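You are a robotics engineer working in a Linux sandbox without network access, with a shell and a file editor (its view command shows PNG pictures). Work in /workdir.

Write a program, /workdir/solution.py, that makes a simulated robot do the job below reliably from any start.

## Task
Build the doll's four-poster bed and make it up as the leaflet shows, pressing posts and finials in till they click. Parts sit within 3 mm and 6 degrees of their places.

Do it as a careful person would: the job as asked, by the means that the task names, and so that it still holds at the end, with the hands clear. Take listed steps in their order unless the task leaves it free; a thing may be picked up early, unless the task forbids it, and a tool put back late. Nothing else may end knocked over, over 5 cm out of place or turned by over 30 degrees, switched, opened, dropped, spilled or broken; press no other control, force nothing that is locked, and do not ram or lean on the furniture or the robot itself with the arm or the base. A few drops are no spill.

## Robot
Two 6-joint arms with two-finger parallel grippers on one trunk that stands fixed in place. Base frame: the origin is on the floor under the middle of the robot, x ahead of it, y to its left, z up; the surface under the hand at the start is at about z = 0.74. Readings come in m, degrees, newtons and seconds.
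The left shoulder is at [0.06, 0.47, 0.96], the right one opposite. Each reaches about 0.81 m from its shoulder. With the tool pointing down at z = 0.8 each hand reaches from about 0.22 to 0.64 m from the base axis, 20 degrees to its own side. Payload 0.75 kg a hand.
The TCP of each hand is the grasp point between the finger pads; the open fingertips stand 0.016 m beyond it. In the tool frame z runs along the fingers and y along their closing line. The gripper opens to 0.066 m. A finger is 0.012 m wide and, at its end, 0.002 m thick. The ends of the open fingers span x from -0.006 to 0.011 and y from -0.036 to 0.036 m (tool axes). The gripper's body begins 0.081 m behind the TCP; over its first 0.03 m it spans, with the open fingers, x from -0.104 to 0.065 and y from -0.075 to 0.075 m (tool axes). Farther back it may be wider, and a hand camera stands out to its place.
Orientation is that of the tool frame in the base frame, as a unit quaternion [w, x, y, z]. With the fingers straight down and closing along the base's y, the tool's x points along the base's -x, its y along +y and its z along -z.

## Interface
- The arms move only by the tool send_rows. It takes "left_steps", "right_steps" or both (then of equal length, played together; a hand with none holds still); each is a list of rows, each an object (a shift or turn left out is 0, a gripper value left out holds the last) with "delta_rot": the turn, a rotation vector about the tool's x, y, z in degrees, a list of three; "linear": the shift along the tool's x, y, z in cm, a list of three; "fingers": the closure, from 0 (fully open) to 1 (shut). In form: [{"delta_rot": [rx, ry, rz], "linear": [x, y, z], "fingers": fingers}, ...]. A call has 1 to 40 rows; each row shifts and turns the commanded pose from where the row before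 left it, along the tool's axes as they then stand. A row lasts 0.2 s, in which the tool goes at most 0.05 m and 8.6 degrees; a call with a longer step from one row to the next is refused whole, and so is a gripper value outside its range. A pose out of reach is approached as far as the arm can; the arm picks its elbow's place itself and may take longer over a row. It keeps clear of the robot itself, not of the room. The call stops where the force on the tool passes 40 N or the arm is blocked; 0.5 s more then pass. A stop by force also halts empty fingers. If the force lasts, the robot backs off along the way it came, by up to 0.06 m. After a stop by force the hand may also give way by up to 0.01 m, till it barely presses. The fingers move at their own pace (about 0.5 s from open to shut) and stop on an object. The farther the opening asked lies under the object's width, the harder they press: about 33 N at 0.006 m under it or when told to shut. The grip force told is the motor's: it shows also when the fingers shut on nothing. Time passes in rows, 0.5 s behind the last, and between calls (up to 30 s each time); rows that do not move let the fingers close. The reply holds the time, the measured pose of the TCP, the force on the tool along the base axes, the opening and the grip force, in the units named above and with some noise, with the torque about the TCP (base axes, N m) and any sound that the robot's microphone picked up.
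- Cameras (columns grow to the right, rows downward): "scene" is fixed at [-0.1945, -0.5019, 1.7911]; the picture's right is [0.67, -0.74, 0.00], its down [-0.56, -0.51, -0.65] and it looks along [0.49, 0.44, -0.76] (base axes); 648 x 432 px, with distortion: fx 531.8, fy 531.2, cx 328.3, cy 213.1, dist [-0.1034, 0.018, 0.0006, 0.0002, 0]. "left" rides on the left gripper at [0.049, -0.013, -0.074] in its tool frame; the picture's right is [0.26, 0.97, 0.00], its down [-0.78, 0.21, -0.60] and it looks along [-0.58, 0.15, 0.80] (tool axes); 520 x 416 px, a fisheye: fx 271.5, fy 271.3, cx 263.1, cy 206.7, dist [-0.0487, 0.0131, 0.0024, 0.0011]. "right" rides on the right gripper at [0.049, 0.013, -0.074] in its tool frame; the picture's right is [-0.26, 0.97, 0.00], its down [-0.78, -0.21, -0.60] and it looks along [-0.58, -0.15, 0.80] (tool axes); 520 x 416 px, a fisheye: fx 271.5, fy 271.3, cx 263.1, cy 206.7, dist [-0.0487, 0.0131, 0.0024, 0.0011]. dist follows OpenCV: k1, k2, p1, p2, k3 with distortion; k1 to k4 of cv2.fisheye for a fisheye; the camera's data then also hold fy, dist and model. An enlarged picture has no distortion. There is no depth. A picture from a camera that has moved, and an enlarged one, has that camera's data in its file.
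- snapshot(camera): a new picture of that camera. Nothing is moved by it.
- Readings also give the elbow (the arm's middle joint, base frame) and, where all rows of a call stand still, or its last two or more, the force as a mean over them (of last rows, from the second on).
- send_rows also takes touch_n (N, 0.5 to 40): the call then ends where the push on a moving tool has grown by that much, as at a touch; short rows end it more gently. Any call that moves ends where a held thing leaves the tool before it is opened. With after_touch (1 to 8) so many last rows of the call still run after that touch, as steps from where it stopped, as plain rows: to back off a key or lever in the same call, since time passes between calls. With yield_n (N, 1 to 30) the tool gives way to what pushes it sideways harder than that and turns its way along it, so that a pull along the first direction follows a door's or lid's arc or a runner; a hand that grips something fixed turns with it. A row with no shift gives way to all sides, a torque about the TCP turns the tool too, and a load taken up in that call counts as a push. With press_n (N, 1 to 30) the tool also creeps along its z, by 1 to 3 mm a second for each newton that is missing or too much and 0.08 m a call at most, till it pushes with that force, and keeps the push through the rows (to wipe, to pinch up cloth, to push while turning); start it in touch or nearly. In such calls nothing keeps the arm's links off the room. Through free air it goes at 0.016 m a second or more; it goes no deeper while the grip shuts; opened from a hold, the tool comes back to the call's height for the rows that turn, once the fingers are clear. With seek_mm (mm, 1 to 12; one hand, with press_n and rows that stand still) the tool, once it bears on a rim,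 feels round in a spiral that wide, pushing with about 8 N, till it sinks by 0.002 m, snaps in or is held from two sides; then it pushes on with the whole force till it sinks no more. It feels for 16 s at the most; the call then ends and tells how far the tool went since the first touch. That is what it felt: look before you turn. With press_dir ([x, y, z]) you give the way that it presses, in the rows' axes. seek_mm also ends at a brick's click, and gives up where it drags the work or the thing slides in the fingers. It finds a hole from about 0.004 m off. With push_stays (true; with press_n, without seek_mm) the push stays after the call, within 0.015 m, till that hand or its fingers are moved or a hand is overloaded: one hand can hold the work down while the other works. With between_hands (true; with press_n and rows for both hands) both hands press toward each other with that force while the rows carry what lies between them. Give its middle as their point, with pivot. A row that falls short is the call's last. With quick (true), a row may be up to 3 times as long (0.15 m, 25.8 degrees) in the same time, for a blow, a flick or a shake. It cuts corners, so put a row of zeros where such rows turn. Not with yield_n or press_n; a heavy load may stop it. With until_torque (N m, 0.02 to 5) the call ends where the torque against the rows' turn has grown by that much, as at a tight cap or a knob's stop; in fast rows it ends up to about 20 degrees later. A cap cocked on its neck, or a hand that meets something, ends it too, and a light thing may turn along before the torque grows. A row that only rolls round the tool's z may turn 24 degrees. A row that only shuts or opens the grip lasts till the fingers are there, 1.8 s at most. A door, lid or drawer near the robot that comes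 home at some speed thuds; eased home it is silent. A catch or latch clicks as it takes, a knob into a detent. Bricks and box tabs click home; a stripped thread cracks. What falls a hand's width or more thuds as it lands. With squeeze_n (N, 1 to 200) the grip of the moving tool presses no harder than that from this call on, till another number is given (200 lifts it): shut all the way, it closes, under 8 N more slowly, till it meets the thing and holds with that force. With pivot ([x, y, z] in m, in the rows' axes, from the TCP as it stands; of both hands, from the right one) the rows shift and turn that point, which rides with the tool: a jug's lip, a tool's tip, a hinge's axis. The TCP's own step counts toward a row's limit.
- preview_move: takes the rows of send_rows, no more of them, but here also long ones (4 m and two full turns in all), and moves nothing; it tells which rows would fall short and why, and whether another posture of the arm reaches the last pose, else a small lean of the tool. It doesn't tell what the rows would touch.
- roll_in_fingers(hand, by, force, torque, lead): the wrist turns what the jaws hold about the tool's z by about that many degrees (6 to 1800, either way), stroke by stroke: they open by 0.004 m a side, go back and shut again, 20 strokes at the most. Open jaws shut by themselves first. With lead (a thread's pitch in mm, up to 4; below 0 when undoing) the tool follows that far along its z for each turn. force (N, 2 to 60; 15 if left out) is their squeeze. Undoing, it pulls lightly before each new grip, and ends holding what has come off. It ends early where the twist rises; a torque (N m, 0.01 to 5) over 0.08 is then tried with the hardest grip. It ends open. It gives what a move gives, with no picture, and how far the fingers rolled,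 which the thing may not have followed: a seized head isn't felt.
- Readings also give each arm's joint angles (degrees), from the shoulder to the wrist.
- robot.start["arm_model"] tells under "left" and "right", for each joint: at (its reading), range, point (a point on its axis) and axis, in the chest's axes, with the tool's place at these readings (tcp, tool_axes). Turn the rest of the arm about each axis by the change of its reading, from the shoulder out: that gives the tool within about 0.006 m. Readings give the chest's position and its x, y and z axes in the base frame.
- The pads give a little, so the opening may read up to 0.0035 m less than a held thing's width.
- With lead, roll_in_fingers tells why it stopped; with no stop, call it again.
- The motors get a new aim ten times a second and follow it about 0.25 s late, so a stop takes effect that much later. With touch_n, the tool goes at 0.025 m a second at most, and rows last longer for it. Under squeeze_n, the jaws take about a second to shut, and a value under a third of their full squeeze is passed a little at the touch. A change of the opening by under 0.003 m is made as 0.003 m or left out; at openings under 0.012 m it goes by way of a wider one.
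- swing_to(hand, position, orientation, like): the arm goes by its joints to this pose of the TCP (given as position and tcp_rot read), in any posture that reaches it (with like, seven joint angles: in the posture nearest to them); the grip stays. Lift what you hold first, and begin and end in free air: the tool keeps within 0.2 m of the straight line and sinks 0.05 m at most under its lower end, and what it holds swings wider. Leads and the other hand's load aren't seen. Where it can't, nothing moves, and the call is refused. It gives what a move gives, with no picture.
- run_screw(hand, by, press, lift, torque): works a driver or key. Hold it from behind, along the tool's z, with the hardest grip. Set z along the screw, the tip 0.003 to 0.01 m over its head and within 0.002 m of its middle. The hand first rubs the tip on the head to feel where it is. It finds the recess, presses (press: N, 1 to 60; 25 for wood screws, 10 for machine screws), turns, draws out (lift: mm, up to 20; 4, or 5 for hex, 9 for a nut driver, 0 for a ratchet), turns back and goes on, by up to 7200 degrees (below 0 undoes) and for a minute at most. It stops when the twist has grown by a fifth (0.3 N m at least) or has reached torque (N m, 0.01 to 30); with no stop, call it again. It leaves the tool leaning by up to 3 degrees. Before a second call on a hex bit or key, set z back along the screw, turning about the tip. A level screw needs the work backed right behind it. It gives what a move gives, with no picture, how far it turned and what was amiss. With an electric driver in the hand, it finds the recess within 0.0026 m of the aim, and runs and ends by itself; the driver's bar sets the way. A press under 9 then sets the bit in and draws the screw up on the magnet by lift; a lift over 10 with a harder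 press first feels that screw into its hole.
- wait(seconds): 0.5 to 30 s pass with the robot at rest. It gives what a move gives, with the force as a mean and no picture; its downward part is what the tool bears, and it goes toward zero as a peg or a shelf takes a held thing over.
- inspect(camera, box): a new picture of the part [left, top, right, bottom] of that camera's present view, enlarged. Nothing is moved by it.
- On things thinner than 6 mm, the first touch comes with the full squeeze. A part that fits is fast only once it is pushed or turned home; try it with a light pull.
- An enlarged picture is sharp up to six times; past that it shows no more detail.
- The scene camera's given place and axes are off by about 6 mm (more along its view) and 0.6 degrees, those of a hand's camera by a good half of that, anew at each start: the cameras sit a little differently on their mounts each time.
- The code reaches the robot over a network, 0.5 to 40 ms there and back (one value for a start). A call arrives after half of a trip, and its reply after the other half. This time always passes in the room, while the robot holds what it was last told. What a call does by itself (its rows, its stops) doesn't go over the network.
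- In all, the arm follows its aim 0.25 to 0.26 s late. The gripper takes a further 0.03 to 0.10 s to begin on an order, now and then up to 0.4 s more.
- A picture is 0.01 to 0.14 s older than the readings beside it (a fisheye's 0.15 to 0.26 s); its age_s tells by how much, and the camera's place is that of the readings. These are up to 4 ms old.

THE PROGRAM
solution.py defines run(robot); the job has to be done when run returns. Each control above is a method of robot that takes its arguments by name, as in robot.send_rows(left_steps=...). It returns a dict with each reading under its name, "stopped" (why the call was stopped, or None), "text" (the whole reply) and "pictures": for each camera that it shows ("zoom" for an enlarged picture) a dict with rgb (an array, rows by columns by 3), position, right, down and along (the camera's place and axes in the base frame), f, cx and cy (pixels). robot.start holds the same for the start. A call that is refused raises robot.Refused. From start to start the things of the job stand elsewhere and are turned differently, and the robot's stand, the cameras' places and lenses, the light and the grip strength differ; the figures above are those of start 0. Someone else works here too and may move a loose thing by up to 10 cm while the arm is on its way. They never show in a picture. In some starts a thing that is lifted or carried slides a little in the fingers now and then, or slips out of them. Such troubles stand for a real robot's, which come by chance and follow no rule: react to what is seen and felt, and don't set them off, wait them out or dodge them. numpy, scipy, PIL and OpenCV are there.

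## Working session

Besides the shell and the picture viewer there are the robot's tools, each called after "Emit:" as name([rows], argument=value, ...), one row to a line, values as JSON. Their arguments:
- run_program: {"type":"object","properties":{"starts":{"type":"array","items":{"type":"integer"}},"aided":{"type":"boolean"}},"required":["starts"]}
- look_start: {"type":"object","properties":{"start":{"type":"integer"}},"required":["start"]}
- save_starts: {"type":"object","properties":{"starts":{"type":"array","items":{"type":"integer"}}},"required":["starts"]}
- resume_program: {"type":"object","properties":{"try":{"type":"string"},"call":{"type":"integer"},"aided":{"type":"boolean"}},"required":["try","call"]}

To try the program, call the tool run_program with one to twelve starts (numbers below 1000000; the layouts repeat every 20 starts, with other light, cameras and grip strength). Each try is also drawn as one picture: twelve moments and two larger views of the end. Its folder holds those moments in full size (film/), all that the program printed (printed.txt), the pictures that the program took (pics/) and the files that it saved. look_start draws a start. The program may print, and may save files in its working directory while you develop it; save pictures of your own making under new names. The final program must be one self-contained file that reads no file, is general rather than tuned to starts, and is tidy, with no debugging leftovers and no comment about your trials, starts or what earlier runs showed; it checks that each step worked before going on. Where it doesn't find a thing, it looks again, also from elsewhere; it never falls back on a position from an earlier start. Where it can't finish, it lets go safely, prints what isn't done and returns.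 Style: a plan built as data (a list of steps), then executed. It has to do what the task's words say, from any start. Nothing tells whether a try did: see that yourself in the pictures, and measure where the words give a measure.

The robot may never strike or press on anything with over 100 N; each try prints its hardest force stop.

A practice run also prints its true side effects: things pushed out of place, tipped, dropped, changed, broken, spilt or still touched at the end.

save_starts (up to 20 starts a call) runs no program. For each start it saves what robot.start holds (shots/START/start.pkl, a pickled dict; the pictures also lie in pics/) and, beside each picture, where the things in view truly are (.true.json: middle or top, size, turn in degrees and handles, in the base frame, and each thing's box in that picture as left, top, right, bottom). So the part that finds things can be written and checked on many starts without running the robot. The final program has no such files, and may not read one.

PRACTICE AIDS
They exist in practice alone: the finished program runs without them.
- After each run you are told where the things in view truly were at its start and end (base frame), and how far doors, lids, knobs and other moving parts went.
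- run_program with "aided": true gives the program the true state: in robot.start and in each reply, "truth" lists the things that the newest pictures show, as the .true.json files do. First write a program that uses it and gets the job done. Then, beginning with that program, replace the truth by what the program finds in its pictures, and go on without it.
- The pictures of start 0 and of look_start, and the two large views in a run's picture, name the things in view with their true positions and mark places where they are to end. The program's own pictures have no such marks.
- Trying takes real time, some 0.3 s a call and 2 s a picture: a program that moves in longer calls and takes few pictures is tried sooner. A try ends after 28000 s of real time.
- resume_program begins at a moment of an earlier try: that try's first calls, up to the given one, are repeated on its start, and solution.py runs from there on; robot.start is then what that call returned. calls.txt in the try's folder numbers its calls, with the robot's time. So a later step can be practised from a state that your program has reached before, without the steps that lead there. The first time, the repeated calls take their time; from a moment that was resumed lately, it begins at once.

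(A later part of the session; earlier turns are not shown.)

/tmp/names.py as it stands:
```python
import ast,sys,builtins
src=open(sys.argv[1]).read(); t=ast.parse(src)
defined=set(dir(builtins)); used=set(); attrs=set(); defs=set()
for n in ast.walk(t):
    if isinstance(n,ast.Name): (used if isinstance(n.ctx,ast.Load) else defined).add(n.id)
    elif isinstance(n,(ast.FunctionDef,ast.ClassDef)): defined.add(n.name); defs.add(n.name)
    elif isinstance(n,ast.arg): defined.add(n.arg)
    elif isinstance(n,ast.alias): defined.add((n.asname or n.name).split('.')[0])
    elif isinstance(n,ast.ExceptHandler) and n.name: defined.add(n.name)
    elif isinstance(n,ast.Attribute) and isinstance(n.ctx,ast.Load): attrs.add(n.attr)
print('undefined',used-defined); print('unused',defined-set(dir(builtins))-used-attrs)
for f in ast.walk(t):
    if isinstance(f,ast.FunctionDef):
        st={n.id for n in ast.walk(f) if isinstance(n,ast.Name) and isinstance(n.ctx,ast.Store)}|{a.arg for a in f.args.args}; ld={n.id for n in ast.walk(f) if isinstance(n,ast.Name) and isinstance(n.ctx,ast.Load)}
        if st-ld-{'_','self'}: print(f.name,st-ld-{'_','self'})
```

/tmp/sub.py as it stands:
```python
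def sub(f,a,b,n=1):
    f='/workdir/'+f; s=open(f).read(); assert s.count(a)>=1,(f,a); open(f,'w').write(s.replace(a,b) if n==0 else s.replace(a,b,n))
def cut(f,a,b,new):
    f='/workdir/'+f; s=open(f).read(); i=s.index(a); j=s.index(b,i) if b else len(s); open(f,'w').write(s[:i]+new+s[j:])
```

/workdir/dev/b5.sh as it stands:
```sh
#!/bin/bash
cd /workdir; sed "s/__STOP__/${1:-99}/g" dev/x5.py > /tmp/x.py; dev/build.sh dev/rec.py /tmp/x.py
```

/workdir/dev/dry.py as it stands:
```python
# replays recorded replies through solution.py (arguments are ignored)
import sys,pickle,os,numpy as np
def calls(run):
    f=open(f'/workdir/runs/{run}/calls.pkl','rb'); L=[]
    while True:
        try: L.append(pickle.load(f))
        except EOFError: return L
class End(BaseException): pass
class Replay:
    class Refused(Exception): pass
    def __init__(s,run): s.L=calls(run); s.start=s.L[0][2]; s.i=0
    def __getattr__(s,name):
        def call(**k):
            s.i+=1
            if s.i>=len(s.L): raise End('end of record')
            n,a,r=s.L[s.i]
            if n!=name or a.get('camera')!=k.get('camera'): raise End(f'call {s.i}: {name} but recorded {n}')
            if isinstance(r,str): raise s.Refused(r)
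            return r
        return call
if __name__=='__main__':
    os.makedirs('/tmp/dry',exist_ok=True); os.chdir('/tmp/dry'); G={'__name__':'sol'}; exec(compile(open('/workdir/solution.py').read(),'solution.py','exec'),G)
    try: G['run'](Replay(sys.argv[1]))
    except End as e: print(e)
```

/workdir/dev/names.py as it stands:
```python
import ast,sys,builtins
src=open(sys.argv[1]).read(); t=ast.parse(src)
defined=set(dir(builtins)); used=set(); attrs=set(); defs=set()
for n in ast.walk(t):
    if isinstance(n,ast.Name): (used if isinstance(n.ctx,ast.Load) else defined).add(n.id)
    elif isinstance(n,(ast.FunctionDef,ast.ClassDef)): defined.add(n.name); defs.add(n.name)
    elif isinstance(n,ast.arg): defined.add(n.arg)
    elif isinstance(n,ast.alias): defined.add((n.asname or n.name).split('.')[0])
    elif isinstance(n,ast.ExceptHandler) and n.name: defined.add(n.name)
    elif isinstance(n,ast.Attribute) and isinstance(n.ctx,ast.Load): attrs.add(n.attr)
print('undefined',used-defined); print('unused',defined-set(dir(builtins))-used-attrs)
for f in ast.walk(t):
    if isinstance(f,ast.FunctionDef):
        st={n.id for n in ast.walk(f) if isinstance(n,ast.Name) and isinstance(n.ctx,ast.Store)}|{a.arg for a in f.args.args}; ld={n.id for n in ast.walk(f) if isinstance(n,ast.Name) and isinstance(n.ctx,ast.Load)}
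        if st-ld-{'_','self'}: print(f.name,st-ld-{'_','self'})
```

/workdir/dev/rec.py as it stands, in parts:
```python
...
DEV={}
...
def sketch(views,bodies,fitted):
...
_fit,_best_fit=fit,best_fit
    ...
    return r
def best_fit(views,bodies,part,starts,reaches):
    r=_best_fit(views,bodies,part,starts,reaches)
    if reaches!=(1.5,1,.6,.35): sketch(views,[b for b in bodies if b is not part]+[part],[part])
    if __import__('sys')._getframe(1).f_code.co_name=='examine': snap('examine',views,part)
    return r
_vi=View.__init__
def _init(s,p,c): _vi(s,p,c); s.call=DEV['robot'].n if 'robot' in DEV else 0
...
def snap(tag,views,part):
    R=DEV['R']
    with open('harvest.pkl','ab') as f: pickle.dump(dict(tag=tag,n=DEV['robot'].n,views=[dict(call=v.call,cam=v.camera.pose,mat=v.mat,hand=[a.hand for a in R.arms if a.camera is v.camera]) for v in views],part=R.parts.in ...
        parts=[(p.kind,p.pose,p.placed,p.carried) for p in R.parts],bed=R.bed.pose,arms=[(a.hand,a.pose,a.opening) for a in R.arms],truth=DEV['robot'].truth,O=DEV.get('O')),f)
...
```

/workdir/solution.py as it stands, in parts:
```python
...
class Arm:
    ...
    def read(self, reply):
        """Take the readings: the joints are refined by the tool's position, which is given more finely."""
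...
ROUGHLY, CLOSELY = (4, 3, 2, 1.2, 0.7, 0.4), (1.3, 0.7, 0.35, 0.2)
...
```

```bash
cd /workdir; export OMP_NUM_THREADS=1 OPENBLAS_NUM_THREADS=1
python3 - <<'E'
exec(open('/tmp/sub.py').read())
s=open('dev/rec.py').read()
s=s.replace('''def best_fit(views,bodies,part,starts,reaches):
    r=_best_fit(views,bodies,part,starts,reaches)
    if reaches!=(1.5,1,.6,.35): sketch(views,[b for b in bodies if b is not part]+[part],[part])
    if __import__('sys')._getframe(1).f_code.co_name=='examine': snap('examine',views,part)
    return r
''','''def best_fit(views,bodies,part,starts,reaches,*a):
    r=_best_fit(views,bodies,part,starts,reaches,*a)
    if reaches==ROUGHLY[1:]: sketch(views,[b for b in bodies if b is not part]+[part],[part])
    return r
_pin_down=pin_down
def pin_down(views,bodies,part):
    r=_pin_down(views,bodies,part)
    sketch(views,[b for b in bodies if b is not part]+[part],[part])
    if 'R' in DEV: snap('examine',views,part)
    return r
''')
open('dev/rec.py','w').write(s)
E
dev/b5.sh; python3 dev/names.py solution.py; ls runs | grep 034; for r in runs/034_*; do echo == $r; grep -E "LET FALL|TROUBLE|FAILED|DUMP|did not fall" $r/log.txt | cut -c1-150 | tail -8; done
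```

```text
2414 solution.py
undefined set()
unused {'_', '__getattr__', 'run', 'now'}
begin {'now'}
sketch {'o'}
034_start100
034_start101
034_start102
034_start103
034_start104
034_start107
034_start108
034_start109
034_start111
034_start112
034_start114
034_start117
== runs/034_start100
DUMP 03_footboard call 252
DUMP 04_mattress call 294
DUMP 05_pillow call 332
DUMP 06_quilt call 372
DUMP 07_post call 445
DUMP 08_post call 526
[546 900] LET FALL post@[  67.3 -166.1  118.5] yaw-6.1 tilt2.3 (true [  68 -166  116] 24 3)
[549 902] TROUBLE the post has slipped out of the fingers
== runs/034_start101
DUMP survey call 36
[56 107] LET FALL trundle@[-67.9  20.8  45.4] yaw61.0 tilt3.1 (true [-68  20  45] 61 3)
[59 110] TROUBLE the trundle has slipped out of the fingers
== runs/034_start102
DUMP survey call 36
[55 108] LET FALL trundle@[-18.8   1.6  42.9] yaw-7.1 tilt0.7 (true [-19   1  42] -7 1)
[58 111] TROUBLE the trundle has slipped out of the fingers
DUMP 01_trundle call 105
DUMP 02_headboard call 152
DUMP 03_footboard call 267
DUMP 04_mattress call 308
[318 494] TROUBLE the pillow is not where it was
== runs/034_start103
DUMP survey call 36
DUMP 01_trundle call 79
DUMP 02_headboard call 134
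[156 257] LET FALL footboard@[ 75.3 -71.3  96.6] yaw90.2 tilt0.1 (true [ 77 -72  95] 90 3)
[159 260] TROUBLE the footboard has slipped out of the fingers
== runs/034_start104
DUMP survey call 36
== runs/034_start107
DUMP survey call 36
DUMP 01_trundle call 81
[101 174] TROUBLE the headboard has slipped out of the fingers
== runs/034_start108
DUMP survey call 36
== runs/034_start109
DUMP survey call 36
DUMP 01_trundle call 81
DUMP 02_headboard call 128
DUMP 03_footboard call 180
== runs/034_start111
[282 453] LET FALL quilt@[ 87.8 153.1 119.2] yaw66.9 tilt2.0 (true [ 88 153 119] 67 2)
[285 456] TROUBLE the quilt has slipped out of the fingers
DUMP 06_quilt call 352
DUMP 07_post call 414
[459 755] TROUBLE the post has slid in the fingers
DUMP 08_post call 492
[512 845] LET FALL post@[  60.4 -188.1   96.2] yaw-112.3 tilt67.2 (true [  62 -187   94] 235 67)
[515 848] TROUBLE the post has slipped out of the fingers
== runs/034_start112
DUMP survey call 36
DUMP 01_trundle call 82
== runs/034_start114
DUMP survey call 36
DUMP 01_trundle call 83
[105 183] LET FALL headboard@[-73.3 158.2  63.4] yaw164.3 tilt3.6 (true [-73 158  62] -15 3)
[108 186] TROUBLE the headboard has slipped out of the fingers
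== runs/034_start117
DUMP survey call 36
DUMP 01_trundle call 81
[101 173] LET FALL headboard@[ 72.1  71.  103.8] yaw90.5 tilt0.2 (true [ 72  70 102] -89 3)
[104 176] TROUBLE the headboard has slipped out of the fingers
```

```bash
cd /workdir; export OMP_NUM_THREADS=1 OPENBLAS_NUM_THREADS=1
(timeout 500 python3 dev/dry.py 034_start104 2>&1 | tail -5; tail -5 /tmp/dry/log.txt) ; tail -5 runs/034_start104/printed.txt
```

```text
end of record
[11 16] calibrated left 0.79 [-0.5  0.4  1.9] [-0.28 -0.   -0.34]
[27 56] calibrated right 0.91 [-5.5  2.7 -1. ] [0.28 0.08 0.13]
DUMP survey call 36
[42 90] examined 0.54 trundle@[-98.1  29.8   9. ] yaw-79.7 tilt0.4 (true [-97  28   9] -80 0)
[42 90] plan left 0.50 True 20 20
    part.merit = pin_down(views, self.things(), part)
                 ~~~~~~~~^^^^^^^^^^^^^^^^^^^^^^^^^^^^
  File "solution.py", line 1176, in pin_down
    seen = best_fit(views, bodies, part, starts, reaches, seen)
TypeError: best_fit() takes 5 positional arguments but 6 were given
```

```bash
cd /workdir; cat src/f_arm.py
```

```text
# ---------------------------------------------------------------- an arm: what it reads, where it is, how it moves
class Trouble(Exception):
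    """Something did not go as meant."""


class Offsets:
    """How the tool's true pose on the board follows from the joint readings; learnt from the pictures.

    The state holds five errors for each joint (fixed, by load, two by angle, and one that holds only
    near the present posture), then nudges of the arm's foot and of the tool.
    """
    NEARBY = np.radians(0.2)

    def __init__(self, hand):
        self.hand, self.base = hand, frame([-0.5, 0, -0.75])
        self.state, self.posture = np.zeros(42), np.zeros(6)
        joints = np.radians(np.r_[[2] * 6, 0, 0.12, 0.3, 0.4, 0.4, 0.1, [0.3] * 12])
        self.covariance = block_diag(np.diag(joints ** 2), np.eye(6) * self.NEARBY ** 2,
                                     spread((12, 12, 6), (0.3, 0.3, 1)), spread(0.5, 0.4))

    def fading(self, q):
        return np.r_[np.ones(24), np.full(6, np.exp(-norm(q - self.posture) / np.radians(40))), np.ones(12)]

    def terms(self, q):
        return np.hstack([np.diag(t) for t in (np.ones(6), gravity_torques(self.hand, q), np.sin(q), np.cos(q), np.ones(6))])

    def foot(self):
        shoulder = frame(SHOULDERS[self.hand])
        return self.base @ nudged(shoulder, self.state[30:36]) @ inv(shoulder)

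    def joint_errors(self, q):
        return self.terms(q) @ (self.state * self.fading(q))[:30]

    def pose(self, q):
        return self.foot() @ tool_pose(self.hand, q + self.joint_errors(q)) @ nudged(np.eye(4), self.state[36:])

    def rough_joints(self, T):
        return joints_for(self.hand, inv(self.foot()) @ T @ inv(nudged(np.eye(4), self.state[36:])))

    def joints(self, T):
        q = rough = self.rough_joints(T)
        for _ in range(3):
            q = rough - self.joint_errors(q)
        return q

    def linearised(self, q):
        T, fading = tool_pose(self.hand, q), self.fading(q)
        lever = np.eye(6)
        lever[:3, 3:] = np.cross(np.eye(3), T[:3, 3] - SHOULDERS[self.hand]).T
        effect = np.c_[jacobian(self.hand, q) @ self.terms(q), lever, block_diag(T[:3, :3], T[:3, :3])]
        effect = block_diag(self.base[:3, :3], self.base[:3, :3]) @ effect
        return effect, self.covariance * np.outer(fading, fading) + np.diag((1 - fading ** 2) * self.NEARBY ** 2)

    def doubt(self, q):
        """The covariance of the pose at these readings."""
        effect, covariance = self.linearised(q)
        return effect @ covariance @ effect.T + spread(0.15, 0.03)

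    def learn(self, q, pose, doubt):
        """Take in that the pictures narrowed the pose at these readings to this, with that covariance."""
        prior = self.doubt(q)
        effect, covariance = self.linearised(q)
        gain = covariance @ effect.T @ np.linalg.inv(prior)
        self.state, self.posture = self.state * self.fading(q), q
        for _ in range(2):
            self.state = self.state + gain @ gap(self.pose(q), pose)
        self.covariance = covariance - gain @ (prior - doubt) @ gain.T * 0.98


class Lead:
    """How far each joint's command has to lie ahead of it, against sag and friction; learnt while moving."""
    SAG, FRICTION = np.radians([[0, 0.16, 0.15, 0.15, 0.15, 0], [0.35, 0.67, 0.48, 0.17, 0.15, 0.27]])

    def __init__(self, hand):
        self.hand, self.state = hand, np.r_[np.zeros(6), self.SAG, self.FRICTION]
        self.covariance = np.diag(np.radians(np.repeat([0.1, 0.06, 0.1], 6)) ** 2)

    def terms(self, q, way):
        return np.c_[np.eye(6), np.diag(-gravity_torques(self.hand, q)), np.diag(way + np.zeros(6))]

    def at(self, q, way):
        return self.terms(q, way) @ self.state

    def scatter(self, q):
        """The covariance with which the joints take a new command."""
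        to_joints = np.linalg.inv(jacobian(self.hand, q))
        return to_joints @ spread(0.33, 0.14) @ to_joints.T + np.radians(0.03) ** 2 * np.eye(6)

    def learn(self, q, aim, way, travel):
        drift = np.radians(np.repeat([0.01 + 0.08 * min(travel, 1), 0, 0.005 + 0.03 * min(travel, 1)], 6))
        self.covariance += np.diag(drift ** 2)
        moved = way != 0
        terms = self.terms(q, way)[moved]
        gain = self.covariance @ terms.T @ np.linalg.inv(terms @ self.covariance @ terms.T + self.scatter(q)[moved][:, moved])
        self.state += gain @ np.clip((aim - q)[moved] - terms @ self.state, *np.radians([-0.6, 0.6]))
        self.covariance -= gain @ terms @ self.covariance
        self.state[12:] = np.clip(self.state[12:], np.radians(0.05), self.FRICTION + np.radians(0.4))


class Arm:
    STIFFNESS = np.degrees([3.0, 4.6, 4.0, 1.0, 1.9, 0.5])

    def __init__(self, robot, hand):
        self.robot, self.hand, self.side = robot, hand, 1 if hand == "left" else -1
        self.signs = np.where(AXES[:, 2] == 1, -self.side, 1)
        self.offsets, self.lead = Offsets(hand), Lead(hand)
        self.tool = Body(palm_solids(hand))
        self.camera = Body(local=camera_mount(hand), parent=self.tool)
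        self.whole, self.mat_tone = View(robot.start["pictures"][hand], self.camera), None
        self.tips = [Body(FINGERS[side][:1], parent=self.tool) for side in SIDES]
        roots = [Body(FINGERS[side][1:], parent=tip) for side, tip in zip(SIDES, self.tips)]
        self.bodies = [self.tool, *self.tips, *roots]
        self.other, self.aim, self.clicked, self.shunned, self.goal = None, None, False, [], None
        self.held, self.hold, self.hold_opening, self.trusted = None, None, 0, True
        self.read(robot.start)

    def read(self, reply):
        """Take the readings: the joints are refined by the tool's position, which is given more finely."""
        q = np.radians(np.delete(reply[self.hand + "_joint angles"], 2)) * self.signs
        miss = reply[self.hand + "_position"] - tool_pose(self.hand, q)[:3, 3]
        J = jacobian(self.hand, q)[:3]
        self.q = q + J.T @ np.linalg.solve(J @ J.T + 0.1 ** 2 * np.eye(3), miss)
        self.opening = reply[self.hand + "_width"]
        self.update()

    def update(self):
        self.tool.local = self.offsets.pose(self.q)
        for side, tip in zip(SIDES, self.tips):
            tip.local = frame(side * self.opening / 2 * Y)

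    def call(self, control, **arguments):
        try:
            reply = control(**arguments)
        except self.robot.Refused as refusal:
            self.aim = None
            raise Trouble(f"the {self.hand} arm refused: {refusal}") from None
        self.read(reply)
        self.other.read(reply)
        self.clicked |= any(sound in str(reply.get("heard")) for sound in ("click", "snap"))
        for arm in (self, self.other):
            if arm.held and arm.opening < 0.4 * arm.hold_opening:
                part = arm.release()
                part.lose()
                raise Trouble(f"the {part.kind} has slipped out of the fingers")
        return reply

    def release(self):
        part, self.held = self.held, None
        part.local, part.parent = part.pose, None
        return part

    def reluctance(self, q):
        """A cost for joint angles near those that have led to trouble."""
        return np.nan_to_num(sum(3 * np.exp(-(norm(q - bad) / 0.5) ** 2) for bad in self.shunned))

    @property
    def pose(self):
        return self.tool.local

    def doubt(self):
        return self.offsets.doubt(self.q)

    def learn(self, doubt):
        self.offsets.learn(self.q, self.pose, doubt)
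        self.update()

    def limbs(self, q):
        frames = self.offsets.foot() @ link_frames(self.hand, q + self.offsets.joint_errors(q))
        return [Body(solids, frames[j]) for j, solids in LIMB_SOLIDS.items()]

    def figure(self, q):
        """The bodies of the arm and of what it holds, as they would stand at these joint angles."""
        T = self.offsets.pose(q)
        bodies = hand_figure(self.hand, T, self.opening) + self.limbs(q)
        return bodies + [Body(self.held.solids, T @ self.held.local)] if self.held else bodies

    def take_command(self):
        """Set the command to where the arm stands, so that it is known again."""
        self.aim = self.q + self.lead.at(self.q, 0)
        T = tool_pose(self.hand, self.aim)
        x, y, z, w = Rotation.from_matrix(T[:3, :3]).as_quat().tolist()
        self.call(self.robot.swing_to, hand=self.hand, position=T[:3, 3].tolist(), orientation=[w, x, y, z],
                  like=np.insert(np.degrees(self.aim) * self.signs, 2, 0).tolist())

    def send(self, aims, rest=1):
        """Take the command through these joint angles, a row for each, or more where they lie far apart."""
        rows = []
        if self.aim is None:
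            self.take_command()
        last = self.aim
        for aim in np.clip(aims, *RANGES.T):
            for count in itertools.count(1):
                poses = [tool_pose(self.hand, q) for q in np.linspace(last, aim, count + 1)]
                steps = [inv(A) @ B for A, B in zip(poses, poses[1:])]
                if all(norm(D[:3, 3]) < 0.048 and norm(rotvec(D)) < np.radians(8.4) for D in steps):
                    break
            rows += [{"linear": (100 * D[:3, 3]).tolist(), "delta_rot": np.degrees(rotvec(D)).tolist()} for D in steps]
            last = aim
        rows += [{} for _ in range(rest)]
        self.aim = None
        for start in range(0, len(rows), 40):
            reply = self.call(self.robot.send_rows, **{self.hand + "_steps": rows[start:start + 40]})
            if reply["stopped"] or "out of reach" in reply["text"]:
                self.take_command()
                raise Trouble(f"the {self.hand} arm stopped: {reply['stopped'] or 'out of reach'}")
        self.aim = last

    def follow(self, path, free=True):
        """Move the joints through these angles. Moves in free air teach the lead."""
        start, anchor, way, aims = self.q, self.q, np.zeros(6), []
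        for q in path:
            going = np.abs(q - anchor) > np.radians(0.03)
            way, anchor = np.where(going, np.sign(q - anchor), way), np.where(going, q, anchor)
            aims.append(q + self.lead.at(q, way))
        self.send(aims)
        if free:
            self.lead.learn(self.q, self.aim, way, norm(self.q - start))

    def straight(self, T, step):
        """Joint angles along the straight way to a pose on the board."""
        way = gap(self.pose, T)
        count = int(max(norm(way[:3]), 0.2 * norm(way[3:])) / step) + 1
        path = np.array([self.offsets.joints(nudged(self.pose, way * k / count)) for k in range(1, count + 1)])
        if slack(path).min() < min(-3, slack(self.q) - 1):
            raise Trouble(f"the {self.hand} arm cannot reach there")
        return path

    def move(self, T, step=8 * MM, free=True):
        self.follow(self.straight(T, step), free)

    def rise(self, height):
        """Lift the hand straight up or, where the arm is stretched too far for that, by the shoulder alone."""
        try:
            path = self.straight(shifted(self.pose, height * Z), 8 * MM)
        except Trouble:
            path = [self.q - np.eye(6)[1] * height / norm(self.jacobian_at(TIP)[:3, 1])]
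        self.follow(path, free=False)

    def jacobian_at(self, point):
        """How the joints move a point of the tool (in its frame), in the board's axes."""
        J = jacobian(self.hand, self.q + self.offsets.joint_errors(self.q))
        J = block_diag(self.offsets.base[:3, :3], self.offsets.base[:3, :3]) @ J
        J[:3] += np.cross(J[3:].T, self.pose[:3, :3] @ point).T
        return J

    def settle(self, T, point, size, within, tries=6):
        """Bring a point of the tool (in its frame) to where it lies in pose T; gives the miss that is left.

        A turn counts as the shift that it gives at this size, and height counts less than the level directions.
        Of all sets of joints, that one is moved which friction and scatter leave the best chance.
        """
        weights, least = np.array([1, 1, 0.4, size, size, size]), np.inf
        for attempt in range(tries + 1):
            miss = weights * gap(self.pose @ frame(point), T @ frame(point))
            least = min(least, norm(miss))
            if attempt == 3 and least > 3.5 * MM or norm(miss) > least + 4 * MM:
                raise Trouble(f"the {self.hand} hand does not get where it should")
            if norm(miss) < within or attempt == tries:
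                return norm(miss)
            J = weights[:, None] * self.jacobian_at(point)
            noise = DRAWS @ np.linalg.cholesky(self.lead.scatter(self.q) + np.radians(0.04) ** 2 * np.eye(6)).T
            play, options = self.lead.state[12:], []
            for use, share in itertools.product(list(itertools.product((0, 1), repeat=6))[1:], (0.6, 1)):
                A = J * use
                step = share * np.linalg.solve(A.T @ A + 0.015 ** 2 * np.eye(6), A.T @ miss)
                command = step + np.sign(step) * (np.abs(step) > np.radians(0.03)) * play + noise
                options.append((norm(miss - (command - np.clip(command, -play, play)) @ J.T).mean(), step))
            self.follow([self.q + min(options, key=lambda option: option[0])[1]])

    def press(self, T, point, force):
        """Bear on pose T, so that a point of the tool (in its frame) pushes with this force."""
        q = self.offsets.joints(T)
        if slack(q) < -3:
            raise Trouble(f"the {self.hand} arm cannot press there")
        aim = q + self.lead.at(q, 0) + self.jacobian_at(point)[:3].T @ force / self.STIFFNESS
        count = int(norm(self.jacobian_at(point)[:3] @ (aim - self.aim)) / (3 * MM)) + 1
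        self.send(np.linspace(self.aim, aim, count + 1)[1:], rest=3)

    def relax(self):
        """Take the load off, staying where the arm is."""
        self.send([self.q + self.lead.at(self.q, 0)], rest=2)

    def grip(self, opening, squeeze=200):
        rows = [{"fingers": float(np.clip(1 - opening / FULL_OPENING, 0, 1))}]
        self.call(self.robot.send_rows, **{self.hand + "_steps": rows}, squeeze_n=squeeze)

    def picture(self, box=None):
        if box is None:
            reply = self.robot.snapshot(camera=self.hand)
        else:
            reply = self.robot.inspect(camera=self.hand, box=[int(edge) for edge in box])
        return View(next(iter(reply["pictures"].values())), self.camera)

    def close_up(self, points, margin=10):
        """A picture that is enlarged round these points of the board."""
        size = self.whole.size
        pixels = np.clip(self.whole.project(points), 0, size)
        half = np.clip(np.ptp(pixels, axis=0) / 2 + margin, 40, 170)
        half = np.maximum(half, 0.7 * half.max())
        middle = np.clip((pixels.min(0) + pixels.max(0)) / 2, half, size - half)
        return self.picture(np.r_[middle - half, middle + half])
```

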